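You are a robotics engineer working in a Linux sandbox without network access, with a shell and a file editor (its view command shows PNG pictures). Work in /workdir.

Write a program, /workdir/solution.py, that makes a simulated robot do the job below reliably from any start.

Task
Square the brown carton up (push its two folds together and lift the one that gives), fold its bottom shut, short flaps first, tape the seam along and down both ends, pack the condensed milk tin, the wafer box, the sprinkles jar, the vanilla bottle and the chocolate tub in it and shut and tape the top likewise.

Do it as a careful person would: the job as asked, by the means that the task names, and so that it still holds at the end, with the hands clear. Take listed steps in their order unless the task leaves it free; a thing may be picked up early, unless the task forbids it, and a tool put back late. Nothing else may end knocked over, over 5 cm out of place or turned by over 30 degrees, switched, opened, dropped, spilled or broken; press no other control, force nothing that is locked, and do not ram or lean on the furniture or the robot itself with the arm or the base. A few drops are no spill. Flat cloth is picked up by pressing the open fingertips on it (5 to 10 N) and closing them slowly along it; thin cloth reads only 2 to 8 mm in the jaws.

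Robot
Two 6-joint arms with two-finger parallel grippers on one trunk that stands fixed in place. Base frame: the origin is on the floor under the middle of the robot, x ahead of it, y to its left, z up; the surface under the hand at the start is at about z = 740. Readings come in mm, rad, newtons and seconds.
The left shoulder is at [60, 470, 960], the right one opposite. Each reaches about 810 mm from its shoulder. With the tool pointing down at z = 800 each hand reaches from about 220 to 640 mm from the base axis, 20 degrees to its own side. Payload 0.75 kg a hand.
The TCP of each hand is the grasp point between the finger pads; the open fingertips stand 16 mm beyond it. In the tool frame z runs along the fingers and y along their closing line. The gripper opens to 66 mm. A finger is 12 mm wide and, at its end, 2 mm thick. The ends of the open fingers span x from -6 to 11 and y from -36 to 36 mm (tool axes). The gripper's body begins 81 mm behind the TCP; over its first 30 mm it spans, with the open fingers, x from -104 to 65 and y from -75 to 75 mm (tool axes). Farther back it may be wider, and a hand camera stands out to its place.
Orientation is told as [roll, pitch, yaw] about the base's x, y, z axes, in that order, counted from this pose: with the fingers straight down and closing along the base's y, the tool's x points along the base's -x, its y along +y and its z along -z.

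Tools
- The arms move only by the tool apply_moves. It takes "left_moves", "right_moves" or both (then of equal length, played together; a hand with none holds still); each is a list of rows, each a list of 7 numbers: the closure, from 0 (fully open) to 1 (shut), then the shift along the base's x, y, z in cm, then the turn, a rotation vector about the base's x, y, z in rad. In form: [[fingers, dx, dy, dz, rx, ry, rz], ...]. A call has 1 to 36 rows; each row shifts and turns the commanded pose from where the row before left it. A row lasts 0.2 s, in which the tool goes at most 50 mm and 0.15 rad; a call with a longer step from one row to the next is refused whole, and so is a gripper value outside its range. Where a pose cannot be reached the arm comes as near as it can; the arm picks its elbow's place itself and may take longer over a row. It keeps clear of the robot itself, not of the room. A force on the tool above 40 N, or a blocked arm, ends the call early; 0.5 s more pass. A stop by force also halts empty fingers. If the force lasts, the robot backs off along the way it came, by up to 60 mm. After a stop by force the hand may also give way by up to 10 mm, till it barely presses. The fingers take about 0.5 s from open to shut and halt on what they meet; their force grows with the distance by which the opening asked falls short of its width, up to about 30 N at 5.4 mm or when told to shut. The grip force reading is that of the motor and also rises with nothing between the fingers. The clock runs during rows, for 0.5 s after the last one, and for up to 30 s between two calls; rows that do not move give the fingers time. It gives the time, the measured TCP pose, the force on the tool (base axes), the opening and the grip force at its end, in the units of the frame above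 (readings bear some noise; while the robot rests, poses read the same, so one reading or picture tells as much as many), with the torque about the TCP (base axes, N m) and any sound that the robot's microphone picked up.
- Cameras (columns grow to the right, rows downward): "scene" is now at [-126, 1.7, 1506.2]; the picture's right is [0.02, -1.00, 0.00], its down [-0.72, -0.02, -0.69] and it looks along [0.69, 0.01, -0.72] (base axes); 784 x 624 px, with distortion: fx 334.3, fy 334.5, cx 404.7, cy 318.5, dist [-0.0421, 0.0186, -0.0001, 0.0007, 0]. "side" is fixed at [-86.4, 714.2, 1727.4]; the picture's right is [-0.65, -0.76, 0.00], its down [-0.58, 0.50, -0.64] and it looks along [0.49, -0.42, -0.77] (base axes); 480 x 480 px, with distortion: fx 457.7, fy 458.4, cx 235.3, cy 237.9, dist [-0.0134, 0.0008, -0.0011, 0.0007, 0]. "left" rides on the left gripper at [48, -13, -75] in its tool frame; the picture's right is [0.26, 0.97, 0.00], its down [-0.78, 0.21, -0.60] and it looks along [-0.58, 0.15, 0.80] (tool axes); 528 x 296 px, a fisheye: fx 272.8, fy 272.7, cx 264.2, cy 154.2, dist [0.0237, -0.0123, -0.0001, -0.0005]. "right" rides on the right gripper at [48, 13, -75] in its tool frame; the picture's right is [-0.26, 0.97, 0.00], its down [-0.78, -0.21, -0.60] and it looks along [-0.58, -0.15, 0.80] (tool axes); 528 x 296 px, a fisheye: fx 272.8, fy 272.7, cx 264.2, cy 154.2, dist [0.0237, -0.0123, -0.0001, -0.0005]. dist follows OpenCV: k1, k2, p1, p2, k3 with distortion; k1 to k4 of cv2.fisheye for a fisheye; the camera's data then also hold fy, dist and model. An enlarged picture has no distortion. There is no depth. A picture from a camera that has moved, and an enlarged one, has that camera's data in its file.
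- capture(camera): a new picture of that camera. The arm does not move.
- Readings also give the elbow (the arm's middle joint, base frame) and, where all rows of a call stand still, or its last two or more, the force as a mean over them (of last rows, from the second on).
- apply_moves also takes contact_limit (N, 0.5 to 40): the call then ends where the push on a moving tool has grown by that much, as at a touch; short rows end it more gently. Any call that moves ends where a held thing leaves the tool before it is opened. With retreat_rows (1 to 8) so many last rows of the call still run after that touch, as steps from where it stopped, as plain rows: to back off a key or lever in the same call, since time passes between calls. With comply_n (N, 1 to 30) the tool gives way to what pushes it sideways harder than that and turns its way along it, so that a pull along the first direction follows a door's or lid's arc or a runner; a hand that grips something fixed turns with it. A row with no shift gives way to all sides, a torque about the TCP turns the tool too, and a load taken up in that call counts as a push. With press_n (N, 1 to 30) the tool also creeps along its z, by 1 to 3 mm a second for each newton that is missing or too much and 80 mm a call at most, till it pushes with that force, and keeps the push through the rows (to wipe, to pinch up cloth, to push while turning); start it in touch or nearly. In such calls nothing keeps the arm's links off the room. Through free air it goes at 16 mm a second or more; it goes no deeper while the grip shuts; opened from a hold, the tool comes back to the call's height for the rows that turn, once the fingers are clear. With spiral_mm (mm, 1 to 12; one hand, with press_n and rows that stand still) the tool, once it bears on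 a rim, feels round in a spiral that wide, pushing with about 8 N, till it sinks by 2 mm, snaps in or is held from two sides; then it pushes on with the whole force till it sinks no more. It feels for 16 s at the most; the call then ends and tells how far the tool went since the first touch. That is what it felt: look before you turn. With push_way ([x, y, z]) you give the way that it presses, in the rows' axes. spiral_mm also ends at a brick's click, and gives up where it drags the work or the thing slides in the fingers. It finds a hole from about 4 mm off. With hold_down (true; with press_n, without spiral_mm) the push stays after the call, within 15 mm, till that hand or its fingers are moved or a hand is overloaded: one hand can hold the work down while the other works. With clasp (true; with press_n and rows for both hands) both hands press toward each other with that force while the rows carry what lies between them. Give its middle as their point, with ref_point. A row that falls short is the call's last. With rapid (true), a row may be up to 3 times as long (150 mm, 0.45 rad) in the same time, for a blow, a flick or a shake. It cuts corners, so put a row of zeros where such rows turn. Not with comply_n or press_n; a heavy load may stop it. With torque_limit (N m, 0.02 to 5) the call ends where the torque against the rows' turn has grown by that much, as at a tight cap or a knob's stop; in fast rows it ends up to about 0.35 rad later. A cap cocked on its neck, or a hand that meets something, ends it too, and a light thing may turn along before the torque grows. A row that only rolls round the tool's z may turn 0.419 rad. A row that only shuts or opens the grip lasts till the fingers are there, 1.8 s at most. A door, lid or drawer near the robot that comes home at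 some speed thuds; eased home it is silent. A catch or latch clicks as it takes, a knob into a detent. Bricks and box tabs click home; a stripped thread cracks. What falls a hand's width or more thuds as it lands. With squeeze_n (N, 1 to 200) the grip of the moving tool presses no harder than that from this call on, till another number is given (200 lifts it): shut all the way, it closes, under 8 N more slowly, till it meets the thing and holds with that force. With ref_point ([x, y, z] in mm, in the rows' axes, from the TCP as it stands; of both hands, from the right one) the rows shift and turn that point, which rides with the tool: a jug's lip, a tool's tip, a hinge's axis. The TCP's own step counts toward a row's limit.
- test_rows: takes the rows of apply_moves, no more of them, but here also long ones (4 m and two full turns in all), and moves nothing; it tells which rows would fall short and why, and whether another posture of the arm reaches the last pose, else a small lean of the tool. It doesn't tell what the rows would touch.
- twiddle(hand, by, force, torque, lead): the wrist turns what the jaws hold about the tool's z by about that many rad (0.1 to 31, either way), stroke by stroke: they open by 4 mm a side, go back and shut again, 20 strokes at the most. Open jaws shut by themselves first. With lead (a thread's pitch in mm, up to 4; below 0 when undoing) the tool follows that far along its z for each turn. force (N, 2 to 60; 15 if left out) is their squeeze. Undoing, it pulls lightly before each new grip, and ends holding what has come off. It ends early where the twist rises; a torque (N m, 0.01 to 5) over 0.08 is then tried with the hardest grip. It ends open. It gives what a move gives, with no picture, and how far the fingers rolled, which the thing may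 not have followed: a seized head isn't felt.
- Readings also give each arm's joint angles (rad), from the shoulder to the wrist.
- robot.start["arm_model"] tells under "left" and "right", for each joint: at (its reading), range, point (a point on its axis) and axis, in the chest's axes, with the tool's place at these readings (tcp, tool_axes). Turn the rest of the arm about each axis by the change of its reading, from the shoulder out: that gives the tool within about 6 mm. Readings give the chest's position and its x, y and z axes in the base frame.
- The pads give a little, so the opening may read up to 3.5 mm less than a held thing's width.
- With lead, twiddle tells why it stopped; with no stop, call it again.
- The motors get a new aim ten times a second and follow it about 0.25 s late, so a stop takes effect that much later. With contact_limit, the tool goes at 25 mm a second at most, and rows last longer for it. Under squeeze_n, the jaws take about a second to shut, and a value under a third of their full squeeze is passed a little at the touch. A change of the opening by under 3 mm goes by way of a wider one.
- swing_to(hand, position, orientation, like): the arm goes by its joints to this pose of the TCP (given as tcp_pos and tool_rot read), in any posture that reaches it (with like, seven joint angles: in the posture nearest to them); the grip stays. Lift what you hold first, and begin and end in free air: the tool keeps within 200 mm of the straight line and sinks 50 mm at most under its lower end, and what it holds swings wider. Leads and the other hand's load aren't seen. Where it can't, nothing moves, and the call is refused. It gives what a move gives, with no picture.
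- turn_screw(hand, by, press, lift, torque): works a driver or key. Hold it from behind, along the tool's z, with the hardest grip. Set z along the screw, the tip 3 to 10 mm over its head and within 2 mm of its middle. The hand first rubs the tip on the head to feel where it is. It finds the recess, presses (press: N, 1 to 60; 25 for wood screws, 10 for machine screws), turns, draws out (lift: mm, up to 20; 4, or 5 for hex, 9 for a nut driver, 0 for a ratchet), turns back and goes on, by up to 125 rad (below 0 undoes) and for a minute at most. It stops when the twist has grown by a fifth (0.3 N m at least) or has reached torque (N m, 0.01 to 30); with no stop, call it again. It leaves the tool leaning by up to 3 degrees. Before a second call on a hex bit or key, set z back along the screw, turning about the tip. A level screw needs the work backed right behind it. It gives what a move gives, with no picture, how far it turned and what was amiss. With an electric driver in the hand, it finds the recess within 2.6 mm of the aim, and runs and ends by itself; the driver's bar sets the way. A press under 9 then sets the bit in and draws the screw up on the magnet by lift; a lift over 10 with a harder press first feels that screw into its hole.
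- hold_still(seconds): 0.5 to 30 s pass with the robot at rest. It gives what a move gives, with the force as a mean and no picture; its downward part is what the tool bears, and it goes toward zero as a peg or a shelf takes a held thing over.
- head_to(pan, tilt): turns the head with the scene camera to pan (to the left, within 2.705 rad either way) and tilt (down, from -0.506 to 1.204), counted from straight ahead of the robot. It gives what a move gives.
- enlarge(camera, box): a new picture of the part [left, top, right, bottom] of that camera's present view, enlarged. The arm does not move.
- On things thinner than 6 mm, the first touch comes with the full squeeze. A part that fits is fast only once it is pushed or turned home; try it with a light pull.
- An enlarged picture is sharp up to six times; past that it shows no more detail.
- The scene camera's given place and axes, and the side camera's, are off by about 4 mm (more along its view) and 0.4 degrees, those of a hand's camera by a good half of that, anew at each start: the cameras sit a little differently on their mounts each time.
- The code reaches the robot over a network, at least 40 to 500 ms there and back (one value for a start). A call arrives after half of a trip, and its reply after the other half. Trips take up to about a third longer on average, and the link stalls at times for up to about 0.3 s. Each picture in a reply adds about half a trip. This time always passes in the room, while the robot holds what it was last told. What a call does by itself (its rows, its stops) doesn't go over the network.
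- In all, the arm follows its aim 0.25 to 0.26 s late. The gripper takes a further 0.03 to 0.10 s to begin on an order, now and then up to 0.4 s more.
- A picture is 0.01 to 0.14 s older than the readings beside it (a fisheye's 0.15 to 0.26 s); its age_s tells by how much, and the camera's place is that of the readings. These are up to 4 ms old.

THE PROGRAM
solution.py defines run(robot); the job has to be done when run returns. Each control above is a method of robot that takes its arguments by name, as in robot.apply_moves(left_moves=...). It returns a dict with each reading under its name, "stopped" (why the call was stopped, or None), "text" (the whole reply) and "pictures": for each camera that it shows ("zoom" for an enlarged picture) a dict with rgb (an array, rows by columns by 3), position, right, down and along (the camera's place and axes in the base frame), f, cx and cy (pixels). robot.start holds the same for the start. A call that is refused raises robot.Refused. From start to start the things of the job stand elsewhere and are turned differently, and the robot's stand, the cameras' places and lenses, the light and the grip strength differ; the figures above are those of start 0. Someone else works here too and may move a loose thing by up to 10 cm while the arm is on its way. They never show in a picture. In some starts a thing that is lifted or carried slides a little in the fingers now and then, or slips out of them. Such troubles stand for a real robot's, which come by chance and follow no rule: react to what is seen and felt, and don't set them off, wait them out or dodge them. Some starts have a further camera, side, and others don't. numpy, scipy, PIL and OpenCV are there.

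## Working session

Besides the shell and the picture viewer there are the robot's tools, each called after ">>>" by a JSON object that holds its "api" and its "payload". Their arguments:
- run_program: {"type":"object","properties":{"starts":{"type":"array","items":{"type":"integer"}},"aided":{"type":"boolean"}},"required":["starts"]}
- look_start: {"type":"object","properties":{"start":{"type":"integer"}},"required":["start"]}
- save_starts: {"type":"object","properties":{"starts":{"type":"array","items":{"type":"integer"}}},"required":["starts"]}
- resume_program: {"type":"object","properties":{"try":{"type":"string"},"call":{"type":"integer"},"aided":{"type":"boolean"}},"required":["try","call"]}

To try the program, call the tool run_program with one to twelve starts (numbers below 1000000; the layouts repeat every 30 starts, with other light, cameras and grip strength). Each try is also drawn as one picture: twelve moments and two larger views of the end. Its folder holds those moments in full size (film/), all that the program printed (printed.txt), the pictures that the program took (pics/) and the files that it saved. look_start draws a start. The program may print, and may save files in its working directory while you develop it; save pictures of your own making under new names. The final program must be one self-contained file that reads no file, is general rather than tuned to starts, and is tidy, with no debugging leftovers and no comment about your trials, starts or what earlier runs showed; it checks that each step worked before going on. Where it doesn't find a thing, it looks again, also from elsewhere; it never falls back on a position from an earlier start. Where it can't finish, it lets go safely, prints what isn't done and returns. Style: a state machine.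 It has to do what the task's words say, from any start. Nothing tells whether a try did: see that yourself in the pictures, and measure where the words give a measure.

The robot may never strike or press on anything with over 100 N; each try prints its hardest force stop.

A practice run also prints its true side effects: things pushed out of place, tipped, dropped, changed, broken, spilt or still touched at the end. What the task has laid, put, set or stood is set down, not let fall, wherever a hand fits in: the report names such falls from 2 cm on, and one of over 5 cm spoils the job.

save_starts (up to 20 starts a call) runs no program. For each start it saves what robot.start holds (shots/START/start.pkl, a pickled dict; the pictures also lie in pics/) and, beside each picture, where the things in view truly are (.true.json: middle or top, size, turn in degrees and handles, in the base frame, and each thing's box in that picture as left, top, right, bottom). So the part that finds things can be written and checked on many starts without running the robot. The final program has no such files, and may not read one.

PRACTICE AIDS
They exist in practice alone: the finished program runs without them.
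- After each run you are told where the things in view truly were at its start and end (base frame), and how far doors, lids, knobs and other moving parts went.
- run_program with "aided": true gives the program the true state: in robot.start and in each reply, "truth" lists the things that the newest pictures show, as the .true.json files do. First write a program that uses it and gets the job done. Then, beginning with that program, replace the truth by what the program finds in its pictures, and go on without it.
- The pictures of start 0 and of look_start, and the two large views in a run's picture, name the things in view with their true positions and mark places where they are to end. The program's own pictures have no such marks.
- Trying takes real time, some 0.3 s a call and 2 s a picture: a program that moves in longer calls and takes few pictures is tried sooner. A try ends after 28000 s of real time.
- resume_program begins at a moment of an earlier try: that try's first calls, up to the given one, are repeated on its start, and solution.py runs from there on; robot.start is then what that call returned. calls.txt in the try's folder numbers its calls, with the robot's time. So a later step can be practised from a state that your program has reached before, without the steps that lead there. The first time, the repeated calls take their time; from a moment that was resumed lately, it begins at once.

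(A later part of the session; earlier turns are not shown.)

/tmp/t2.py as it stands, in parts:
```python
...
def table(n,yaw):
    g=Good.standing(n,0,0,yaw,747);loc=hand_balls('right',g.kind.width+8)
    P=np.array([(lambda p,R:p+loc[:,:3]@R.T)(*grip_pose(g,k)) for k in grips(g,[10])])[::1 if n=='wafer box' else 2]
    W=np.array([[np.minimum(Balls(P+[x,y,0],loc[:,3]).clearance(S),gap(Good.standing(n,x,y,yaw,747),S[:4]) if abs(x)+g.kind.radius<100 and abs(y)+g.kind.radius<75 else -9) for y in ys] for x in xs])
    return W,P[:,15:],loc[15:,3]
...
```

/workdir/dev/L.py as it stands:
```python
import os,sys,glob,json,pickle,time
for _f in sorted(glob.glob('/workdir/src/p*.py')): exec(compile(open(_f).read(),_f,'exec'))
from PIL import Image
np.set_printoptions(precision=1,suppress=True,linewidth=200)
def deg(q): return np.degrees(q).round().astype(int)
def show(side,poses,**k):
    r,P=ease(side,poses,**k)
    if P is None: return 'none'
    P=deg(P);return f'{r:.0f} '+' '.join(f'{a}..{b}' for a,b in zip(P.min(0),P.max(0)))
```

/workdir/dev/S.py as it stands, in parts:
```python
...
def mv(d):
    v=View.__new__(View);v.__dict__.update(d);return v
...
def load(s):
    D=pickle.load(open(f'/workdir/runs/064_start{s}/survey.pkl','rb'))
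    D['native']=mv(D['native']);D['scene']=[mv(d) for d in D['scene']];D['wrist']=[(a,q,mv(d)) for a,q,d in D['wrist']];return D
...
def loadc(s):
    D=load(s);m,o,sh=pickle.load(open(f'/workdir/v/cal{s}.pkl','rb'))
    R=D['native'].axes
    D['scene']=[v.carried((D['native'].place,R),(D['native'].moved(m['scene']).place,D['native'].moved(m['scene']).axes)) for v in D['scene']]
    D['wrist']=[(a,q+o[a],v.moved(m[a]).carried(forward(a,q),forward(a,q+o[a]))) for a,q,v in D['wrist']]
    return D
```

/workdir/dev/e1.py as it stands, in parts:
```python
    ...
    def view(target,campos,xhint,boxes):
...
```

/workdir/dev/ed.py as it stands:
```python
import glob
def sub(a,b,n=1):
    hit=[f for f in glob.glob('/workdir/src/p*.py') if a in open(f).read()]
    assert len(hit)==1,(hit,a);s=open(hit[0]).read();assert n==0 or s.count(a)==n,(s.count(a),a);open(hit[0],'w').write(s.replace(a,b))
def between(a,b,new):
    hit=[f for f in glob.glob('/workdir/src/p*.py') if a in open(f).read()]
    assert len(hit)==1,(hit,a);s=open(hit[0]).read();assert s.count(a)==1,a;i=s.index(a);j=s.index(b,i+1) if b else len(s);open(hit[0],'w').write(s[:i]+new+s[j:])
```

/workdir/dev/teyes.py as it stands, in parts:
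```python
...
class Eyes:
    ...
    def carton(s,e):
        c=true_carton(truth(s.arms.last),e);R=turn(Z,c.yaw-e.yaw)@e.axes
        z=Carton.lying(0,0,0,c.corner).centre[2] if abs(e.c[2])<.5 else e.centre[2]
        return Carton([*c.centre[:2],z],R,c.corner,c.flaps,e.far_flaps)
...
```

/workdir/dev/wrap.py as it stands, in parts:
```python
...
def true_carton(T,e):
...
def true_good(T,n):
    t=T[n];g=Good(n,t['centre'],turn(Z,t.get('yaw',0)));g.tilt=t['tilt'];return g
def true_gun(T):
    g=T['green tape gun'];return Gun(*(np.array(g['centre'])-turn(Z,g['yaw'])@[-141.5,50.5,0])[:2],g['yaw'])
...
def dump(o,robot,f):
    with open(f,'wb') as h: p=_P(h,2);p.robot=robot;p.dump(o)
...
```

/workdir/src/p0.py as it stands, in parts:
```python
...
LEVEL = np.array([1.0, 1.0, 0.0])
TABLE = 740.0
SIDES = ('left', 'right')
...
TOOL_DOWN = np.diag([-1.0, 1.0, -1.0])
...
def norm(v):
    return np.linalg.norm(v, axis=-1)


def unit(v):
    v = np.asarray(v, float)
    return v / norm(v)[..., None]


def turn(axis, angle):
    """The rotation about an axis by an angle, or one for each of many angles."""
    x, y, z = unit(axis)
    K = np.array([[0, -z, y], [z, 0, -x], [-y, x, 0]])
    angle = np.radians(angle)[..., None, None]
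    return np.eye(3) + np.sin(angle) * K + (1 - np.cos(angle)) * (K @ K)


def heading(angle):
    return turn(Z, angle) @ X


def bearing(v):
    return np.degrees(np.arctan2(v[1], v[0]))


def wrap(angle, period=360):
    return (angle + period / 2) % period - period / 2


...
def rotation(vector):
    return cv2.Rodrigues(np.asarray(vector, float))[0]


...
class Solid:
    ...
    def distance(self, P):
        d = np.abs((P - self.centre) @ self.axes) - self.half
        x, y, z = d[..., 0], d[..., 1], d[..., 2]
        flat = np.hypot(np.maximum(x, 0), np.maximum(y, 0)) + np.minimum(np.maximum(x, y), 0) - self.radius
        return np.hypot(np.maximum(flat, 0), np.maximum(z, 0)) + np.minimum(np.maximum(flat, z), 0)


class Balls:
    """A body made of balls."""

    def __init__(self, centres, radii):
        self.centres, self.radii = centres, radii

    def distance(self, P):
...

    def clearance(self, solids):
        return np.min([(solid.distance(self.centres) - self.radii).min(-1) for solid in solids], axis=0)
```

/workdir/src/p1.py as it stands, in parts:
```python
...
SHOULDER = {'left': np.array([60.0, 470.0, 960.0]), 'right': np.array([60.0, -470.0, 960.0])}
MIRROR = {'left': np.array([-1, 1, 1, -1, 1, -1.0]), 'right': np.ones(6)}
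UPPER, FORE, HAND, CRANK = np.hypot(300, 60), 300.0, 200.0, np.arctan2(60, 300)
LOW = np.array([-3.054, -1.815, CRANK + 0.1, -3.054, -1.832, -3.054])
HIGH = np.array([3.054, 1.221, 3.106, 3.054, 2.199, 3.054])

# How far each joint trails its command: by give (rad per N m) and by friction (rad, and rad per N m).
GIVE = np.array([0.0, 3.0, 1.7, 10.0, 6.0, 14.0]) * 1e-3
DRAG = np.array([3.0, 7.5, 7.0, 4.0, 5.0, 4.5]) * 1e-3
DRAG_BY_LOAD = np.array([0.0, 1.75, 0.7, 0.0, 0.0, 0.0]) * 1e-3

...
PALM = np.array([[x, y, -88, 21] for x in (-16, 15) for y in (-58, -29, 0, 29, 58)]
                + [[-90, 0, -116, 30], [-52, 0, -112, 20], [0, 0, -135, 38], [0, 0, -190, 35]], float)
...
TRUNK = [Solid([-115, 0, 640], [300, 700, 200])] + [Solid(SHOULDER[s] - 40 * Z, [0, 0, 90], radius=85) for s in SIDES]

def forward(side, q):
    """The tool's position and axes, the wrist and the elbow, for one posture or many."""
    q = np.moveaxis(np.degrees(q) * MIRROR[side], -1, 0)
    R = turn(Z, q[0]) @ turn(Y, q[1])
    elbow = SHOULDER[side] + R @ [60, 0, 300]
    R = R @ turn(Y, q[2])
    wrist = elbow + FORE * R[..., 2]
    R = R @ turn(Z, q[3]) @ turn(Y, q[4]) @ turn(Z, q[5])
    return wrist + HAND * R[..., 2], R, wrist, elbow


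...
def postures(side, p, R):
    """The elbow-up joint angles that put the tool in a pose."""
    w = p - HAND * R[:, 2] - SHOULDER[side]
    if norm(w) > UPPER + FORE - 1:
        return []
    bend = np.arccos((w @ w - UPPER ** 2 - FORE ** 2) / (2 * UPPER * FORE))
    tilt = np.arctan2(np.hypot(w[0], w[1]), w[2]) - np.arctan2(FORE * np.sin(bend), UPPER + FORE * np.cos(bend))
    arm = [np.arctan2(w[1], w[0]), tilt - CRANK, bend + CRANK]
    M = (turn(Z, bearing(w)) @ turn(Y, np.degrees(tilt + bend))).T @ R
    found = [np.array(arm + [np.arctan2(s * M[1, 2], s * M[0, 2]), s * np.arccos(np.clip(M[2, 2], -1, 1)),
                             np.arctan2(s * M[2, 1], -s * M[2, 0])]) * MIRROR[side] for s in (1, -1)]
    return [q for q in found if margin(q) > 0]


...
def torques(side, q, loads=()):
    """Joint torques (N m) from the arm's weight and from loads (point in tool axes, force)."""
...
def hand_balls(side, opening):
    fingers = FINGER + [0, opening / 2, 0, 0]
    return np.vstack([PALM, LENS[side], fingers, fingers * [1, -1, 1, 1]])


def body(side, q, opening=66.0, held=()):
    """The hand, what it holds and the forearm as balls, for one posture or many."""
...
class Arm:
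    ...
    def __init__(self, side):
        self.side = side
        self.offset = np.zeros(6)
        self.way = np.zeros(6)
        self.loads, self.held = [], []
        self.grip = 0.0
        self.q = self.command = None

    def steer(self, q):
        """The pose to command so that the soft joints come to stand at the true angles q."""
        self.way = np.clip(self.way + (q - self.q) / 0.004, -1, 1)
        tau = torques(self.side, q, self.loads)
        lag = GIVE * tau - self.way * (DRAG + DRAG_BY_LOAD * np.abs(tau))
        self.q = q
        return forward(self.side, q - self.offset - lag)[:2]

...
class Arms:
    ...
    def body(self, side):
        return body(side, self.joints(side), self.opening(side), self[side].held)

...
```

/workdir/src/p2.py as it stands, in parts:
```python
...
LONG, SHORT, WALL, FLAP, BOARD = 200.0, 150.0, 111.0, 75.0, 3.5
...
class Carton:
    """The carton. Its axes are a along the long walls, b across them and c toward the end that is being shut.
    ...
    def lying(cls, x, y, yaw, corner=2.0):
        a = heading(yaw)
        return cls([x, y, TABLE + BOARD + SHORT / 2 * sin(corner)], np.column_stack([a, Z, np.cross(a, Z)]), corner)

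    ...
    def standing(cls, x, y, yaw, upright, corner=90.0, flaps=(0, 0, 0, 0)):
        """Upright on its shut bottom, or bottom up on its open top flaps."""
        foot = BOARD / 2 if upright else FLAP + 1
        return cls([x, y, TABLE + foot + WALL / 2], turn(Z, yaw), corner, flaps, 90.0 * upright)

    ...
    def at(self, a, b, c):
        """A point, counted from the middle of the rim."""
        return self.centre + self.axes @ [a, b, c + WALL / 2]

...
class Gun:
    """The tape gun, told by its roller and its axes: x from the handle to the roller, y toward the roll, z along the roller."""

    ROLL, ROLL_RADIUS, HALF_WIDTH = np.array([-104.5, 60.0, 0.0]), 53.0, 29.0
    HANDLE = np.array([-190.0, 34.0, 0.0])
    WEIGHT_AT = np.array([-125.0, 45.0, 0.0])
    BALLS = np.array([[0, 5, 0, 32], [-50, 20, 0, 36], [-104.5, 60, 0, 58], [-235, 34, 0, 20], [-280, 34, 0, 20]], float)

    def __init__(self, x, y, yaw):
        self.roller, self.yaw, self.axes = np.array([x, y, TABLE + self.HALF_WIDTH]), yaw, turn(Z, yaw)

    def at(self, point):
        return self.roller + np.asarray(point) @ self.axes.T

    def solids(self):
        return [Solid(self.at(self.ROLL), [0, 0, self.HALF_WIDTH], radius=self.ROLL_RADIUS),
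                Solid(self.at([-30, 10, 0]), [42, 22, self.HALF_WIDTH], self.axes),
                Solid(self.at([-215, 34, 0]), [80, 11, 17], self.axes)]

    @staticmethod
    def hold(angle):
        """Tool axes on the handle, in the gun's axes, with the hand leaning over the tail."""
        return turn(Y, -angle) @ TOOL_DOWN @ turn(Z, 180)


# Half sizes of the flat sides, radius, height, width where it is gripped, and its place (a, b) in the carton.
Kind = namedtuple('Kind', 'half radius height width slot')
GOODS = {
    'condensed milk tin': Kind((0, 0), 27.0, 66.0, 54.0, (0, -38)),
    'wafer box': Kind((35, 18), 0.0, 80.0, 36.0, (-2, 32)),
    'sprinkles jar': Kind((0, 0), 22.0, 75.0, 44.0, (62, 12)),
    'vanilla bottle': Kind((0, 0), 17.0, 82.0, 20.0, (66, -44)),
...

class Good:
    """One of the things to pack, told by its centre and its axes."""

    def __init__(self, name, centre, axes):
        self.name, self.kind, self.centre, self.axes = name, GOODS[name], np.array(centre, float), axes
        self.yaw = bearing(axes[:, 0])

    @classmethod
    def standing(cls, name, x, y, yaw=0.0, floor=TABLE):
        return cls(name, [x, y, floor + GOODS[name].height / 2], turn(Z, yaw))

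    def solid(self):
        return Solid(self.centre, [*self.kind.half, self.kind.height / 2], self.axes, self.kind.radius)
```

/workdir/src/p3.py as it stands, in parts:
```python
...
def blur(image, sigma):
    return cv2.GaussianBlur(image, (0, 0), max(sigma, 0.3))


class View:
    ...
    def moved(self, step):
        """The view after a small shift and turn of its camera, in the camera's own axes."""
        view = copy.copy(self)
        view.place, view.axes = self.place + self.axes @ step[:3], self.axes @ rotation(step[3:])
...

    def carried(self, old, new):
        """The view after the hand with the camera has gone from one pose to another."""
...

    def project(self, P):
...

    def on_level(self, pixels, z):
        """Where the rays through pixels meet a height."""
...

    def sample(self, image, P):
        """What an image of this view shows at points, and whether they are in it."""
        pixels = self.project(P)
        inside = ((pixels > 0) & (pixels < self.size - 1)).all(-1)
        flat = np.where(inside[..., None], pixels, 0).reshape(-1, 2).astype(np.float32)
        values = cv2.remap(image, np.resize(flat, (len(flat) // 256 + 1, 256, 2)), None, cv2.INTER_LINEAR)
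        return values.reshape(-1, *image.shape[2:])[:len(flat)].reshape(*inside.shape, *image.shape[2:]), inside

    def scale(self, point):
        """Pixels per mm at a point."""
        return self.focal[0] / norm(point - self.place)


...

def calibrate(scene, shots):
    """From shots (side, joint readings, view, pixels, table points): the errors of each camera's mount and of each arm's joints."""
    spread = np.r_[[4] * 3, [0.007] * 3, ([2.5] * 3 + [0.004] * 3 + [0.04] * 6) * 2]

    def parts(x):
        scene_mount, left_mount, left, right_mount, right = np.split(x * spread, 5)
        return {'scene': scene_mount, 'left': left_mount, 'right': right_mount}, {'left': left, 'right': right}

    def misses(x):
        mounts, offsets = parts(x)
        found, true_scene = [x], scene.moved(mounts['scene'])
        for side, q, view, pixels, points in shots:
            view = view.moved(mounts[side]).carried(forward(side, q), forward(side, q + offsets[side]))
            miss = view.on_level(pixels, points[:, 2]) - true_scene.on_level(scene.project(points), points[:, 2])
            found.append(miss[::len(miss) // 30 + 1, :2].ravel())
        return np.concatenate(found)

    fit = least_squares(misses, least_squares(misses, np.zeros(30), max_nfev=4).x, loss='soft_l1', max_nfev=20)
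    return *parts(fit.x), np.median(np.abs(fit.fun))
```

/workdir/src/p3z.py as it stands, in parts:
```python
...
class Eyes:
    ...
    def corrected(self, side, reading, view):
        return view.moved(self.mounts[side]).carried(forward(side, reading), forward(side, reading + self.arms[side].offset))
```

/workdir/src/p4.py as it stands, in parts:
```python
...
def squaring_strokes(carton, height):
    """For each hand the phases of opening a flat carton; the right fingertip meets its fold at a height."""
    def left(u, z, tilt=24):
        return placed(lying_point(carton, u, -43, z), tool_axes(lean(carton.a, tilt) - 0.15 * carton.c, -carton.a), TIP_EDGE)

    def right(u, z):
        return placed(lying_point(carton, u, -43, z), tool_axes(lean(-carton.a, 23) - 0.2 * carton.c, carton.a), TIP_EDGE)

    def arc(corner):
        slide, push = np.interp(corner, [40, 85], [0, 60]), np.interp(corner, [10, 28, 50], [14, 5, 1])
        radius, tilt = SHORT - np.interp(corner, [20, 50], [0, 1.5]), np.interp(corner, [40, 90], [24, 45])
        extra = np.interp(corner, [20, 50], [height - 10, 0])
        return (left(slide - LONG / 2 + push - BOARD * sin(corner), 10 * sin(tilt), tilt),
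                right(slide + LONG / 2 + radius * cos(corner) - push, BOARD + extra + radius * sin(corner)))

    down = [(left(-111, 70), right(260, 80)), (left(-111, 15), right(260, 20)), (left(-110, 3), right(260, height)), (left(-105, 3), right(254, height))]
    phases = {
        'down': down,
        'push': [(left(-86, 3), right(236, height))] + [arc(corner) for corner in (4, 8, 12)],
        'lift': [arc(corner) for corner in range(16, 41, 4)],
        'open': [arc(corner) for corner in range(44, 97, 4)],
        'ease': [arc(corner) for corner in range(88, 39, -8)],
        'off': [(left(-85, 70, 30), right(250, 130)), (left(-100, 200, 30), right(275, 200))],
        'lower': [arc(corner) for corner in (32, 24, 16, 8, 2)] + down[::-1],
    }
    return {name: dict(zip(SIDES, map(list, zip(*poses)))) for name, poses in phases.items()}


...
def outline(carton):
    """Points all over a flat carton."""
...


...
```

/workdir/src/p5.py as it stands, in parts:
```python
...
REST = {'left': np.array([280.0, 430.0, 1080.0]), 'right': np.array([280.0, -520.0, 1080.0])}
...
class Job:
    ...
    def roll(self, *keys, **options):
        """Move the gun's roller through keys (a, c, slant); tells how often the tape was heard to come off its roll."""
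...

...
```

View /workdir/v/a.jpg

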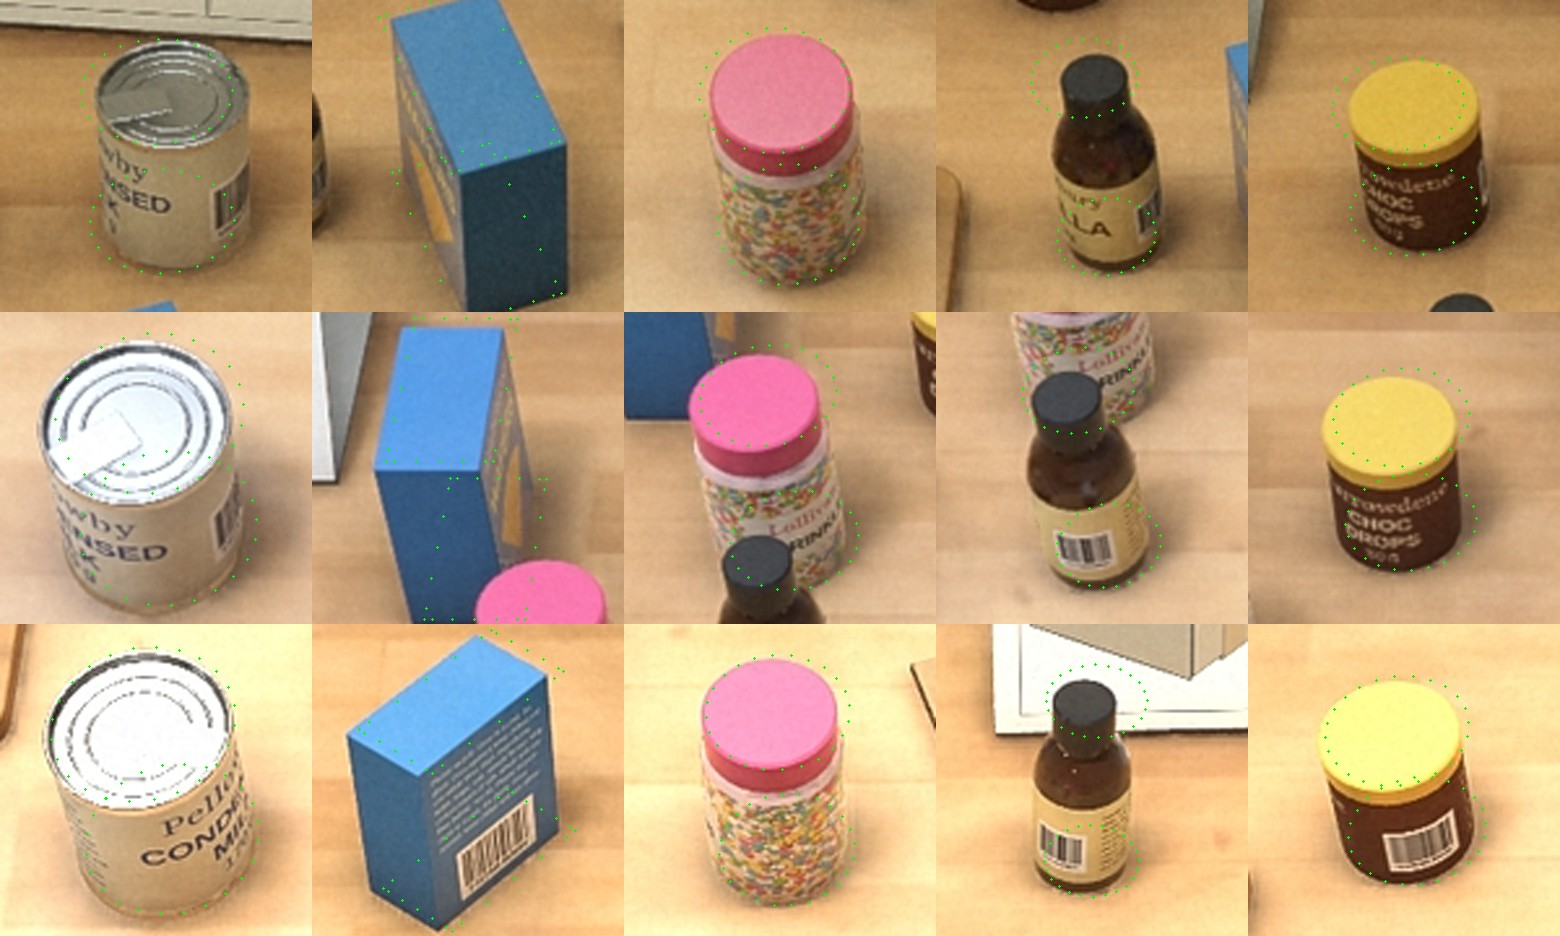

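```bash
cd /workdir && python3 - <<'E'
exec(open('dev/ed.py').read())
sub('''        return np.hypot(np.maximum(flat, 0), np.maximum(z, 0)) + np.minimum(np.maximum(flat, z), 0)
''','''        return np.hypot(np.maximum(flat, 0), np.maximum(z, 0)) + np.minimum(np.maximum(flat, z), 0)

    def hides(self, eye, P):
        half = self.half + 0.9 * self.radius * LEVEL - 0.3
        start, rays = (eye - self.centre) @ self.axes, (P - eye) @ self.axes + 1e-9
        one, two = (-half - start) / rays, (half - start) / rays
        enter, leave = np.minimum(one, two).max(-1), np.maximum(one, two).min(-1)
        return (enter < np.minimum(leave, 1)) & (leave > 0)
''')
sub('''    def clearance(self, solids):''','''    def hides(self, eye, P):
        offsets = self.centres - eye
        along = unit(P - eye) @ offsets.T
        return ((norm(offsets) ** 2 - along ** 2 < (self.radii + 2) ** 2) & (along > 0) & (along < norm(P - eye)[..., None])).any(-1)

    def clearance(self, solids):''')
between('# Half sizes of the flat sides','class Good:','''# Half sizes of the flat sides, radius, height, width and height of the lid, colour of the top, and the place (a, b) in the carton.
Kind = namedtuple('Kind', 'half radius height width lid colour slot')
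GOODS = {
    'condensed milk tin': Kind((0, 0), 27.0, 66.0, 54.0, 3.0, 'silver', (0, -38)),
    'wafer box': Kind((35, 18), 0.0, 80.0, 36.0, 0.0, 'blue', (-2, 32)),
    'sprinkles jar': Kind((0, 0), 22.0, 75.0, 42.0, 12.0, 'pink', (62, 12)),
    'vanilla bottle': Kind((0, 0), 17.0, 82.0, 20.0, 13.0, 'black', (66, -44)),
    'chocolate tub': Kind((0, 0), 23.0, 54.0, 47.0, 7.0, 'yellow', (-66, -3)),
}


''')
E
cat > src/p3b.py <<'E'


# ---------------------------------------------------------------- finding things

def lines(ends, spacing):
    """Points along straight lines, and their directions."""
    found = []
    for a, b in np.array(ends, float):
        n = max(int(norm(b - a) / spacing), 1)
        found += [(a + (k + 0.5) / n * (b - a), unit(b - a)) for k in range(n)]
    return np.array(found)


def arc(centre, radius, span=180, spacing=7):
    """Points along a level circle, so far to both sides of the x axis, and their directions."""
    n = int(np.radians(2 * span) * radius / spacing)
    angles = (np.arange(n) + 0.5) / n * 2 * span - span
    return np.stack([centre + radius * heading(angles), heading(angles + 90)], 1)


def ring(points):
    return list(zip(points, np.roll(points, 1, 0)))


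class Sight:
    """A view prepared for finding things: its colours, its edges, and what may stand in the way."""

    def __init__(self, view, screens):
        self.view, self.screens = view, screens
        logs = np.log(blur(view.rgb.astype(np.float32), 1.3 if view.angles is None else 0.8) + 10)
        light, red, yellow = logs.mean(-1), logs[..., 0] - logs[..., 1], logs[..., 1] - logs[..., 2]
        wooden = (red > 0.05) & (red < 0.4) & (yellow > 0.15) & (yellow < 0.55)
        self.tones = np.dstack([light - np.median(light[wooden] if wooden.any() else light), red, yellow])
        features = np.dstack([light, 3 * (red - 0.6 * yellow), yellow]) * np.float32(60)
        dx, dy = (cv2.Sobel(features, -1, *order, scale=1 / 8) for order in ((1, 0), (0, 1)))
        xx, yy, xy = (dx * dx).sum(-1), (dy * dy).sum(-1), (dx * dy).sum(-1)
        energy = xx + yy + 1e-6
        crest = (energy / cv2.dilate(energy, np.ones((3, 3), np.uint8))) ** 2
        self.edges = np.dstack([yy - xx, -2 * xy]) * (crest / (energy + 2.5 * np.median(energy) + 0.1))[..., None]
        self.blurred = {}

    def shows(self, P):
        pixels = self.view.project(P)
        seen = ((pixels > 2) & (pixels < self.view.size - 3)).all(-1)
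        for screen in self.screens:
            seen[seen] = ~screen.hides(self.view.place, P[seen])
        return seen

    def colour(self, name):
        light, red, yellow = np.moveaxis(self.tones, -1, 0)
        tests = {'silver': (light > -0.5) & (abs(red - 0.01) < 0.1) & (abs(yellow - 0.05) < 0.15),
                 'black': (light < -0.35) & (abs(red - 0.02) < 0.13) & (abs(yellow - 0.03) < 0.17),
                 'blue': (red < -0.15) & (yellow < -0.08),
                 'green': (red < -0.15) & (yellow > 0.1),
                 'pink': (red > 0.22) & (yellow < 0.03),
                 'yellow': (light > -0.35) & (yellow - red > 0.33) & (red > -0.08)}
        return tests[name].astype(np.float32)

    def agreement(self, pixels, ways, sigma):
        """How well the picture's edges, blurred over so many pixels, run along given directions at given pixels."""
        level = int(np.clip(np.round(2 * np.log2(sigma)), 0, 7))
        if level not in self.blurred:
            self.blurred[level] = blur(self.edges, 2 ** (level / 2)) * np.float32(np.hypot(1, 2 ** (level / 2)))
        field, (u, v) = self.view.read(self.blurred[level], pixels), np.moveaxis(unit(ways + 1e-9), -1, 0)
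        return np.clip(field[..., 0] * (u * u - v * v) + field[..., 1] * 2 * u * v, -0.2, 1.1)

    def match(self, shape, poses, reach):
        """How well the edges of a shape, which may be off by a reach, are seen at each of some poses (x, y, yaw) on the table."""
        R, feet = np.swapaxes(turn(Z, poses[:, 2]), 1, 2), poses * LEVEL + TABLE * Z
        P, scale = feet[:, None] + shape[:, 0] @ R, self.view.scale(feet.mean(0) + shape[:, 0].mean(0))
        pixels = self.view.project(P)
        ways = self.view.project(P + shape[:, 1] @ R) - pixels
        weights = norm(ways) + 1e-6
        return (self.agreement(pixels, ways, reach * scale) * weights).sum(1) / weights.sum(1)


def grid(*axes):
    return np.stack(np.meshgrid(*axes, indexing='ij'), -1).reshape(-1, len(axes)).astype(float)


def climb(rate, pose, step, twist):
    """The best pose nearby and its rating, sought in ever finer steps; twist is the turn that goes with a shift of 1 mm."""
    steps = grid(range(-2, 3), range(-2, 3), range(-2, 3) if twist else [0]) * [1, 1, twist]
    while True:
        ratings = rate(pose + step * steps, step)
        pose, step = pose + step * steps[ratings.argmax()], step / 2
        if step < 0.3:
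            return ratings.max(), pose


def peaks(poses, ratings, number, apart):
    """The best poses that lie apart from each other."""
    found, ratings = [], ratings.copy()
    while len(found) < number and ratings.max() > 0:
        found.append(poses[ratings.argmax()])
        ratings[norm((poses - found[-1]) * LEVEL) < apart] = 0
    return found


def tinted(sights, colour, points, poses):
    """For poses of a thing: the share of some of its points that are seen in a colour, and how much of them each sight shows."""
    P = (poses * LEVEL + TABLE * Z)[:, None] + points @ np.swapaxes(turn(Z, poses[:, 2]), 1, 2)
    seen = np.array([sight.shows(P[:, 0]) for sight in sights]) * [[1.0 + (sight.view.angles is None)] for sight in sights]
    shares = [sight.view.sample(sight.colour(colour), P)[0].mean(1) for sight in sights]
    return (shares * seen).sum(0) / (seen.sum(0) + 0.3), seen


def good_shape(kind):
    """The edges of a good; a round one faces the camera with its x axis."""
    top, lid = kind.height * Z, kind.width / 2
    if not kind.radius:
        feet = np.array([[1, 1, 0], [1, -1, 0], [-1, -1, 0], [-1, 1, 0]]) * [*kind.half, 0]
        return np.vstack([lines(ring(feet + top), 6), lines(list(zip(feet, feet + top)), 16)])
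    shoulder = top - (kind.lid + 2.5 * (kind.radius - lid)) * Z
    sides = [(s * lid * Y + top, s * lid * Y + top - kind.lid * Z) for s in (1, -1)] + [(s * kind.radius * Y, s * kind.radius * Y + shoulder) for s in (1, -1)]
    return np.vstack([arc(top, lid, spacing=4), arc(top - kind.lid * Z, lid, 70), arc(0 * Z, kind.radius, 60, 12), lines(sides, 10)])


def find_good(sights, name, spots):
    """The best rating and place of a good among some spots of the table."""
    kind = GOODS[name]
    shape, top = good_shape(kind), kind.height * Z + np.vstack([0 * X, 0.35 * kind.width * heading(np.arange(0, 360, 60))])
    best = 0.0, None
    for spot in peaks(spots, tinted(sights, kind.colour, top, spots)[0] - 0.3, 8, 18):
        seen = tinted(sights, kind.colour, top, spot[None])[1][:, 0]

        def rate(poses, reach):
            total = 0
            for sight, weight in zip(sights, seen):
                if weight:
                    facing = np.column_stack([poses[:, :2], bearing((sight.view.place - poses).T)])
                    total += weight * sight.match(shape, facing if kind.radius else poses, reach)
            return total / seen.sum()

        poses = spot + grid(range(-12, 13, 3), range(-12, 13, 3), [0] if kind.radius else range(0, 180, 9))
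        rating, pose = climb(rate, poses[rate(poses, 2.5).argmax()], 1.5, 0 if kind.radius else 2)
        rating *= tinted(sights, kind.colour, top, pose[None])[0][0]
        if rating > best[0]:
            best = rating, Good.standing(name, *pose)
    return best
E
python3 - <<'E'
exec(open('/workdir/dev/ed.py').read())
between('    def sample(self, image, P):','    def scale(self','''    @staticmethod
    def read(image, pixels):
        flat = np.clip(pixels, -9, 9999).reshape(-1, 2).astype(np.float32)
        values = cv2.remap(image, np.resize(flat, (len(flat) // 256 + 1, 256, 2)), None, cv2.INTER_LINEAR)
        return values.reshape(-1, *image.shape[2:])[:len(flat)].reshape(*pixels.shape[:-1], *image.shape[2:])

    def sample(self, image, P):
        """What an image of this view shows at points, and whether they are in it."""
        pixels = self.project(P)
        return self.read(image, pixels), ((pixels > 0) & (pixels < self.size - 1)).all(-1)

''')
sub('    def arc(corner):','    def opened(corner):');sub('[arc(corner) for','[opened(corner) for',0)
E
cat >> dev/S.py <<'E'
def sights(D):
    rest=[body(s,postures(s,REST[s],TOOL_DOWN)[0]) for s in SIDES]
    return [Sight(v,rest+TRUNK[:1]) for v in D['scene']],[Sight(v,[fingers(a,q,66)]) for a,q,v in D['wrist']]
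def fingers(side,q,opening):
    p,R=forward(side,q)[:2];l=hand_balls(side,opening)[len(PALM)+1:];return Balls(p+l[:,:3]@R.T,l[:,3])
E
cat > dev/v2.py <<'E'
exec(open('/workdir/dev/S.py').read())
for s in map(int,sys.argv[1:]):
    D=loadc(s);A,B=sights(D);t0=time.time();out=[];E=[]
    for n in GOODS:
        t=true_good(D['truth'],n);r,g=find_good(A+B,n,grid(range(200,730,6),range(-300,380,6),[0]))
        out.append(f'{r:.2f}{(g.centre-t.centre)[:2].round().astype(int)}'+(f'{wrap(g.yaw-t.yaw,180):.0f}' if n[0]=='w' else ''))
        e=[find_good(x,n,(t.centre*LEVEL)[None])[1] for x in (A,B[:8],B[8:])];E.append([(g.centre-t.centre)[:2] if g else [np.nan]*2 for g in e])
    print(s,*out,f't{time.time()-t0:.0f}',*np.nanmedian(E,0),flush=True)
E
cat > dev/par <<'E'
#!/bin/bash
export OMP_NUM_THREADS=1; python3 $1 1 2 4 8 9 13 > /tmp/a 2>&1 & python3 $1 15 18 19 21 23 29 >/tmp/b 2>&1; wait; cat /tmp/a /tmp/b | sed 's/\[ */[/g; s/  */ /g' | tail -${2:-40}
E
chmod +x dev/par; dev/par dev/v2.py
```

```text
1 0.39[-3 0] 0.48[-4 0]0 0.54[-2 0] 0.36[-2 1] 0.51[-3 2] t7 [-3. 0.8] [-2.2 0.8] [-2.6 -0.6]
2 0.42[0 -2] 0.48[0 -2]-0 0.54[0 -2] 0.30[-1 -1] 0.55[0 -3] t6 [-0.8 -1.9] [0.2 -1.7] [0.4 -2.2]
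4 0.45[-2 -5] 0.41[-1 -3]-0 0.56[-1 -2] 0.33[0 -3] 0.61[-2 -5] t7 [-1.9 -3. ] [-1.1 -2.6] [-0.4 -4.1]
8 0.12[328 230] 0.45[-5 4]1 0.49[-3 4] 0.36[-3 4] 0.51[-4 4] t6 [-3.8 4.1] [-3. 3.8] [-3. 3.]
9 0.41[0 -2] 0.50[-1 -6]0 0.51[1 -2] 0.36[0 -3] 0.53[-1 -4] t6 [-0.8 -3. ] [0.4 -2.2] [0.4 -3.6]
13 0.44[3 -1] 0.43[3 0]-0 0.50[4 -1] 0.38[5 -1] 0.59[3 -1] t6 [3. -1.5] [4.1 -0.8] [3. -2.2]
15 0.36[4 8] 0.33[3 7]2 0.54[1 5] 0.23[3 6] 0.50[3 9] t8 [1.9 6.8] [3.6 8.2] [2.6 6.4]
18 0.41[5 -3] 0.54[3 -4]-1 0.54[4 -3] 0.29[5 -1] 0.62[5 -5] t5 [4.5 -3.4] [4.9 -3. ] [4.9 -3.4]
19 0.17[395 503] 0.38[-5 -1]0 0.53[-5 0] 0.28[-3 0] 0.54[-3 0] t6 [-4.9 -0.4] [-3. 0.] [-2.4 -0.2]
21 0.12[157 170] 0.41[-2 2]1 0.54[-2 2] 0.19[-2 2] 0.60[-4 1] t7 [-3. 1.5] [-1.5 2.6] [-1.5 0.8]
23 0.15[328 223] 0.44[7 5]0 0.50[8 4] 0.27[7 3] 0.49[6 5] t7 [6.8 4.1] [7.5 4.9] [7.5 3.8]
29 0.15[300 172] 0.43[-2 5]1 0.55[0 3] 0.38[0 4] 0.45[-2 3] t6 [-2.2 2.6] [-1.5 3.4] [-2.1 2.2]
```

```bash
cd /workdir && cat > dev/v3.py <<'E'
exec(open('/workdir/dev/S.py').read())
def fwd(side,q,e):
    # e: base xyz, base tilt xy, upper dx dz, fore, compliance x4
    q=q+np.r_[0,e[8:12],0]*torques(side,q)
    q=np.degrees(q)*MIRROR[side];R=rotation([e[3],e[4],0])@turn(Z,q[0])@turn(Y,q[1]);el=SHOULDER[side]+e[:3]+R@[60+e[5],0,300+e[6]];R=R@turn(Y,q[2]);w=el+(FORE+e[7])*R[:,2]
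    R=R@turn(Z,q[3])@turn(Y,q[4])@turn(Z,q[5]);return w+HAND*R[:,2],R
for s in map(int,sys.argv[1:]):
    D=loadc(s);A,B=sights(D);m,o,sh=pickle.load(open(f'v/cal{s}.pkl','rb'));sh=[(a,q,mv(v),p[::len(p)//30+1],P[::len(p)//30+1]) for a,q,v,p,P in sh];N=D['native']
    tp=[];px=[]
    for n in list(GOODS)[1:]:
        t=true_good(D['truth'],n);g=find_good(A,n,(t.centre*LEVEL)[None])[1]
        if g: tp.append(t.centre+t.kind.height/2*Z);px.append(N.moved(m['scene']).project(g.centre+t.kind.height/2*Z))
    tp,px=np.array(tp),np.array(px);out=[]
    for ex in ([0]*12,[3]*3+[0]*9,[3]*3+[.004]*2+[0]*7,[0]*5+[2]*3+[0]*4,[0]*8+[.002,.002,.01,.01],[3]*3+[.004]*2+[2]*3+[.002,.002,.01,.01]):
        sp=np.r_[[4]*3,[.007]*3,([2.5]*3+[.004]*3+[.04]*6+ex)*2];on=sp>0
        def mis(y):
            x=np.zeros(len(sp));x[on]=y*sp[on];F=[y];ts=N.moved(x[:6])
            for a,q,v,p,P in sh:
                z=x[6:30] if a=='left' else x[30:]
                F.append(2*(v.moved(z[:6]).carried(forward(a,q),fwd(a,q+z[6:12],z[12:])).on_level(p,P[:,2])-ts.on_level(N.project(P),P[:,2]))[:,:2].ravel())
            return np.concatenate(F)
        f=least_squares(mis,np.zeros(on.sum()),max_nfev=4);e=(N.moved(f.x[:6]*sp[:6]).on_level(px,tp[:,2])-tp).mean(0)[:2]
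        out.append(f'{f.cost:.0f}{e.round().astype(int)}')
    print(s,*out,(f.x*sp)[18:21],(f.x*sp)[42:45],flush=True)
E
dev/par dev/v3.py
```

```text
1 639[-3 1] 607[-2 -1] 535[-2 -1] 626[-3 1] 560[-3 1] 499[-5 -1] [1.3 -3. -2.1] [0.4 2.8 -2.8]
2 482[-1 -2] 470[-1 -3] 447[-1 -2] 472[0 -2] 472[0 -2] 431[-3 -3] [0. -2.4 0.7] [-0.2 1.7 -3.7]
4 693[-1 -3] 523[-2 -3] 434[-1 -2] 542[1 -3] 596[0 -3] 420[-4 -2] [-3.3 -4.9 -1.4] [1.9 2.9 -0.6]
8 569[-4 4] 436[-3 2] 400[-3 2] 427[-6 3] 442[-6 4] 356[-7 1] [1.4 -1.1 -1.3] [-1.9 1.4 -2.5]
9 878[0 -3] 857[0 -1] 336[2 -3] 865[0 -4] 766[1 -3] 290[1 -3] [-1.5 -1.7 -2.6] [1.7 2.4 -3.4]
13 740[4 -1] 522[3 -4] 401[3 -2] 523[6 -1] 533[5 -3] 339[2 -3] [-0.5 -2.7 -1.9] [-2. 4.8 -1.1]
15 933[2 7] 898[1 5] 706[2 4] 914[2 7] 875[2 6] 631[0 4] [0.2 -3. -3.4] [-2.8 3.8 -2.8]
18 461[4 -3] 382[2 -3] 323[2 -3] 392[3 -3] 386[3 -3] 292[0 -3] [-3.1 -2.1 -1.2] [-0.6 -0.4 -2.3]
19 1144[-5 -1] 704[-5 0] 519[-4 1] 674[-9 -1] 1002[-6 0] 465[-5 1] [-0.4 2.1 -2.6] [-0.7 -2.5 -0.9]
21 1147[-3 2] 938[-4 1] 896[-3 1] 953[-1 2] 1032[-2 1] 843[-7 0] [-1.9 -5.3 -0.8] [0. 5.8 -4.7]
23 806[7 5] 752[5 4] 572[4 2] 728[6 4] 680[6 3] 532[1 3] [-1.1 -2.1 -1.4] [-2.5 2.1 0.7]
29 696[-2 4] 622[-1 2] 413[1 2] 616[-1 4] 576[0 3] 368[-1 2] [1.6 -2.6 -2.8] [-0.3 2.1 -3.1]
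```

```bash
cd /workdir && sed -i 's/^    for ex in .*/    for ex in ([3]*3+[.006]*2+[0]*7,[3]*3+[.006]*2+[0]*3+[.002,.002,.01,.01],):/; s/print(s,\*out,.*/print(s,*out,*[((f.x*sp[on])[k:k+9]*[1,1,1,57,57,1e3,1e3,1e3,1e3]) for k in (18,39)],flush=True)/' dev/v3.py && dev/par dev/v3.py
```

```text
1 535[-2 -1] 505[-2 -1] [1.6 -0.6 -1.1 0.2 -0.1 0.2 1.3 -0.4 -5.1] [0.5 0.5 -1.7 -0.1 0.4 -0.3 5.1 -2.4 -5.5]
2 446[-1 -2] 437[-1 -3] [0.3 -1.1 0.4 0.2 0.2 -0.1 2.3 -1.5 -4.1] [-0.1 0.5 -3.1 0.1 -0. 0.3 0.5 -2.1 -2. ]
4 433[-1 -2] 424[-2 -2] [-3.2 -3.1 -0.6 0.1 -0.1 0.2 0.9 -1. -3.2] [2.1 1.2 -0.3 -0. -0.3 -0.1 3.7 1.9 -2.1]
8 400[-3 2] 360[-4 2] [1.6 1.3 -0.3 0. -0.1 0.2 3.2 1.2 -5.1] [-1.7 -1. -1.9 0.2 -0.1 0.3 3.6 1.6 1. ]
9 330[2 -2] 287[2 -3] [-1.6 -0.8 -2.2 0.2 -0.7 0.1 0.8 -1. -6.1] [1.9 1.4 -3.2 -0.1 -0.5 0.6 -2.1 -0.7 1.7]
13 399[3 -2] 347[3 -4] [0. -1.9 -1.8 0. -0. -0. 2.2 -4.4 -7.7] [-2.2 4. -1.7 -0.4 0.1 0.5 1.3 3.1 -0.9]
15 705[2 4] 645[2 4] [0.4 -0.6 -2.2 0.2 -0.4 0.1 2.9 -2.6 -8.2] [-2.8 1.4 -0.7 -0. -0.4 0.6 0.7 9.8 3.9]
18 323[2 -3] 302[2 -3] [-2.9 -0. -0.4 0.2 -0. 0.1 3.3 -1.7 -7.8] [-0.5 -2.3 -0.5 0.1 0.1 -0.1 -0. -0.9 0.5]
19 510[-3 1] 465[-4 1] [-0.4 3.2 -2. -0.1 -0.2 0.1 3.3 -1.7 -7.2] [-0.7 -3.5 -0.3 0.2 -0.7 0.6 -0.5 0.9 2.6]
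21 895[-3 1] 850[-4 1] [-1.7 -2.8 0.3 -0. -0.4 0.2 2.9 2.7 -4.7] [0.3 3.4 -4.1 0. -0.1 0.8 -0.5 2.2 0.7]
23 570[4 2] 536[5 3] [-0.7 1.1 -0.2 0. 0.2 -0.2 -1.2 -3.9 -1.8] [-2.3 -1. 1.8 0.1 0.4 0.2 -0.7 5.3 6.7]
29 411[1 2] 390[1 2] [1.5 -1.3 -2.1 -0. -0.3 0.1 -1. -4.5 -3.2] [0. 0.8 -3.4 -0.1 -0.5 0.4 -2.1 0.6 -1. ]
```

```bash
cd /workdir && python3 - <<'E'
exec(open('dev/ed.py').read())
sub('''HIGH = np.array([3.054, 1.221, 3.106, 3.054, 2.199, 3.054])
''','''HIGH = np.array([3.054, 1.221, 3.106, 3.054, 2.199, 3.054])

# How each shoulder sits on the trunk, as a shift and a tilt: as the robot takes it, and as the calibration finds it.
NOMINAL = np.zeros(3), np.eye(3)
SEAT = dict.fromkeys(SIDES, NOMINAL)
''')
sub('def forward(side, q):','def forward(side, q, seat=None):')
sub('''    R = turn(Z, q[0]) @ turn(Y, q[1])
    elbow = SHOULDER[side] + R @ [60, 0, 300]
''','''    shift, tilt = seat or SEAT[side]
    R = tilt @ turn(Z, q[0]) @ turn(Y, q[1])
    elbow = SHOULDER[side] + shift + R @ [60, 0, 300]
''')
sub('''    w = p - HAND * R[:, 2] - SHOULDER[side]
''','''    shift, seat = SEAT[side]
    w, R = (p - HAND * R[:, 2] - SHOULDER[side] - shift) @ seat, seat.T @ R
''')
sub('return forward(self.side, q - self.offset - lag)[:2]','return forward(self.side, q - self.offset - lag, NOMINAL)[:2]')
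sub('''        self.side = side
        self.offset = np.zeros(6)
''','''        self.side, SEAT[side] = side, NOMINAL
        self.offset = np.zeros(6)
''')
between('def calibrate(scene, shots):',None,'''def calibrate(scene, shots):
    """From shots (side, joint readings, view, pixels, table points): the errors of the cameras' mounts, the joints and the shoulders' seats."""
    spread = np.r_[3, 3, 5, [0.006] * 3, ([2.5] * 3 + [0.004] * 3 + [0.04] * 6 + [2.5] * 3 + [0.005] * 3) * 2]

    def parts(x):
        x = (x * spread).reshape(7, 6)
        seats = {side: (seat[:3], rotation(seat[3:])) for side, seat in zip(SIDES, x[3::3])}
        return dict(zip(SIDES, x[1::3]), scene=x[0]), dict(zip(SIDES, x[2::3])), seats

    def misses(x):
        mounts, offsets, seats = parts(x)
        found, true_scene = [x], scene.moved(mounts['scene'])
        for side, q, view, pixels, points in shots:
            view = view.moved(mounts[side]).carried(forward(side, q, NOMINAL), forward(side, q + offsets[side], seats[side]))
            miss = view.on_level(pixels, points[:, 2]) - true_scene.on_level(scene.project(points), points[:, 2])
            found.append(1.3 * miss[::len(miss) // 30 + 1, :2].ravel())
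        return np.concatenate(found)

    fit = least_squares(misses, least_squares(misses, np.zeros(len(spread)), max_nfev=4).x, loss='soft_l1', max_nfev=20)
    return *parts(fit.x), np.median(np.abs(fit.fun))
''')
sub("carried(forward(side, reading), forward","carried(forward(side, reading, NOMINAL), forward")
sub('''    shape, top = good_shape(kind), kind.height * Z + np.vstack([0 * X, 0.35 * kind.width * heading(np.arange(0, 360, 60))])
    best = 0.0, None
    for spot in peaks(spots, tinted(sights, kind.colour, top, spots)[0] - 0.3, 8, 18):''','''    shape, star = good_shape(kind), np.vstack([0 * X, heading(np.arange(0, 360, 60))])
    top, beside = kind.height * Z + 0.35 * kind.width * star, kind.height * Z + (kind.width / 2 + 16) * star
    best = 0.0, None
    for spot in peaks(spots, tinted(sights, kind.colour, top, spots)[0] - 0.8 * tinted(sights, kind.colour, beside, spots)[0] - 0.1, 8, 18):''')
sub('''                 'pink':''','''                 'lime': (light > -0.5) & (red < 0.04) & (yellow > 0.2),
                 'pink':''')
s=open('dev/S.py').read().replace('m,o,sh=pickle','m,o,se,sh=pickle').replace("    R=D['native'].axes","    R=D['native'].axes;SEAT.update(se)").replace('carried(forward(a,q),','carried(forward(a,q,NOMINAL),');open('dev/S.py','w').write(s)
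E
cat >> src/p3b.py <<'E'


def find_marked(sights, colour, marks, shape, yaws):
    """The best rating and pose of a thing whose origin and some more marks show in a colour."""
    spots, best = grid(range(220, 720, 6), range(-700, 200, 6), [0]), (0.0, None)
    for spot in peaks(spots, tinted(sights, colour, marks, spots)[0] - 0.3, 10, 30):
        sight = max(sights, key=lambda sight: sight.shows(spot + TABLE * Z + 150 * heading(np.arange(0, 360, 10))).sum())
        poses = spot + grid(range(-15, 16, 5), range(-15, 16, 5), yaws)
        found = climb(lambda poses, reach: sight.match(shape, poses, reach), poses[sight.match(shape, poses, 4).argmax()], 2.5, 0.4)
        best = max(best, found, key=lambda choice: choice[0])
    return best


def find_gun(sights):
    def spot(x, y, z):
        return np.array([x, y, z]) - Gun.ROLL

    hub = 54 * Z
    handle = [(spot(-288, y, z), spot(-172, y, z)) for y, z in ((24, 44), (45, 17))] + [(spot(-295, 25, z), spot(-295, 43, z)) for z in (15, 44)]
    shape = np.vstack([arc(hub, Gun.ROLL_RADIUS), arc(hub, 38), arc(spot(0, 0, 56), 12, spacing=4), lines(handle, 7)])
    rating, pose = find_marked(sights, 'green', hub + 26 * heading(np.arange(0, 360, 45)), shape, range(-60, 61, 3))
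    return rating, rating and Gun(*(pose - turn(Z, pose[2]) @ Gun.ROLL)[:2], pose[2])


def find_flat_carton(sights):
    """Finds the flat carton by the avocado printed on it and by its outline."""
    logo = 85 * X
    outer = [[-102, -130, 7], [50, -130, 12], [251, -130, 12], [251, 130, 12], [50, 130, 12], [-102, 130, 7]]
    shape = lines(ring(outer - logo) + [([50, 58 * s, 12] - logo, [50, 130 * s, 12] - logo) for s in (1, -1)], 10)
    rating, pose = find_marked(sights, 'lime', 12 * Z + 13 * heading(np.arange(0, 360, 45)), shape, range(-150, -29, 2))
    return rating, rating and Carton.lying(*(pose + turn(Z, pose[2]) @ (SHORT / 2 * X - logo))[:2], pose[2])
E
cat > dev/v1b.py <<'E'
exec(open('/workdir/dev/S.py').read())
for s in map(int,sys.argv[1:]):
    D=load(s);sh=pickle.load(open(f'v/cal{s}.pkl','rb'))[-1];m,o,se,e=calibrate(D['native'],[(a,q,mv(v),p,P) for a,q,v,p,P in sh]);pickle.dump((m,o,se,sh),open(f'v/cal{s}.pkl','wb'));print(round(e,2),end=' ')
E
dev/par dev/v1b.py; cat > dev/v2.py <<'E'
exec(open('/workdir/dev/S.py').read())
for s in map(int,sys.argv[1:]):
    D=loadc(s);A,B=sights(D);t0=time.time();out=[]
    for n in GOODS:
        t=true_good(D['truth'],n);r,g=find_good(A+B,n,grid(range(200,730,6),range(-300,380,6),[0]))
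        out.append(f'{r:.2f}{(g.centre-t.centre)[:2].round().astype(int)}'+(f'{wrap(g.yaw-t.yaw,180):.0f}' if n[0]=='w' else ''))
    t=true_gun(D['truth']);r,g=find_gun(A);out.append(f'| gun {r:.2f}{(g.at(Gun.HANDLE)-t.at(Gun.HANDLE))[:2].round().astype(int)}{g.yaw-t.yaw:.1f}')
    t=true_carton(D['truth'],Carton.lying(450,-150,-90));r,g=find_flat_carton(A);out.append(f'| box {r:.2f}{(g.centre-t.centre)[:2].round().astype(int)}{g.yaw-t.yaw:.1f}')
    print(s,*out,f't{time.time()-t0:.0f}',flush=True)
E
dev/par dev/v2.py
```

```text
0.37 0.34 0.34 0.3 0.29 0.3 0.35 0.28 0.33 0.33 0.33 0.27 1 0.39[-3 -1] 0.49[-3 -1]0 0.55[-2 0] 0.37[-2 -1] 0.52[-3 0] | gun 0.59[-2 -1]0.6 | box 0.36[-4 -4]-0.1 t8
2 0.42[0 -2] 0.51[0 -3]-0 0.57[0 -2] 0.29[-1 -2] 0.59[0 -3] | gun 0.62[-4 -1]0.1 | box 0.35[-2 -2]0.4 t8
4 0.39[-2 -4] 0.42[-1 -3]-0 0.56[-1 -2] 0.32[-1 -2] 0.62[-2 -4] | gun 0.64[-5 -2]-0.4 | box 0.39[-3 -6]-0.4 t8
8 0.36[-4 3] 0.47[-4 3]0 0.50[-3 4] 0.37[-2 3] 0.54[-4 3] | gun 0.64[-4 4]-0.1 | box 0.43[-4 2]-0.1 t8
9 0.41[2 -2] 0.53[2 -5]0 0.54[3 -1] 0.37[2 -3] 0.55[2 -3] | gun 0.64[-4 -2]0.0 | box 0.36[-4 -4]-2.0 t8
13 0.44[3 -2] 0.42[3 -2]1 0.50[4 -3] 0.36[4 -2] 0.60[3 -3] | gun 0.63[3 -2]0.5 | box 0.45[2 0]-0.1 t8
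15 0.36[4 6] 0.36[2 5]1 0.55[2 3] 0.23[3 4] 0.50[3 6] | gun 0.63[8 6]0.6 | box 0.43[4 2]0.5 t9
18 0.41[3 -3] 0.56[2 -4]-1 0.56[2 -4] 0.30[3 -2] 0.63[4 -4] | gun 0.60[-2 -1]-0.4 | box 0.41[-1 0]-0.4 t7
19 0.42[-3 2] 0.41[-3 0]0 0.52[-3 1] 0.30[-2 1] 0.58[-2 1] | gun 0.63[-4 2]0.2 | box 0.44[-4 4]-0.1 t8
21 0.39[-2 2] 0.39[-2 2]1 0.54[-2 1] 0.20[-1 1] 0.59[-4 1] | gun 0.65[-3 3]0.1 | box 0.46[-3 -1]0.1 t9
23 0.44[5 3] 0.43[5 4]0 0.50[6 3] 0.31[5 2] 0.50[5 4] | gun 0.63[6 2]0.8 | box 0.42[4 5]0.0 t9
29 0.44[0 0] 0.45[-1 3]1 0.53[1 1] 0.37[1 2] 0.46[0 0] | gun 0.63[4 1]0.9 | box 0.46[1 2]0.3 t8
```

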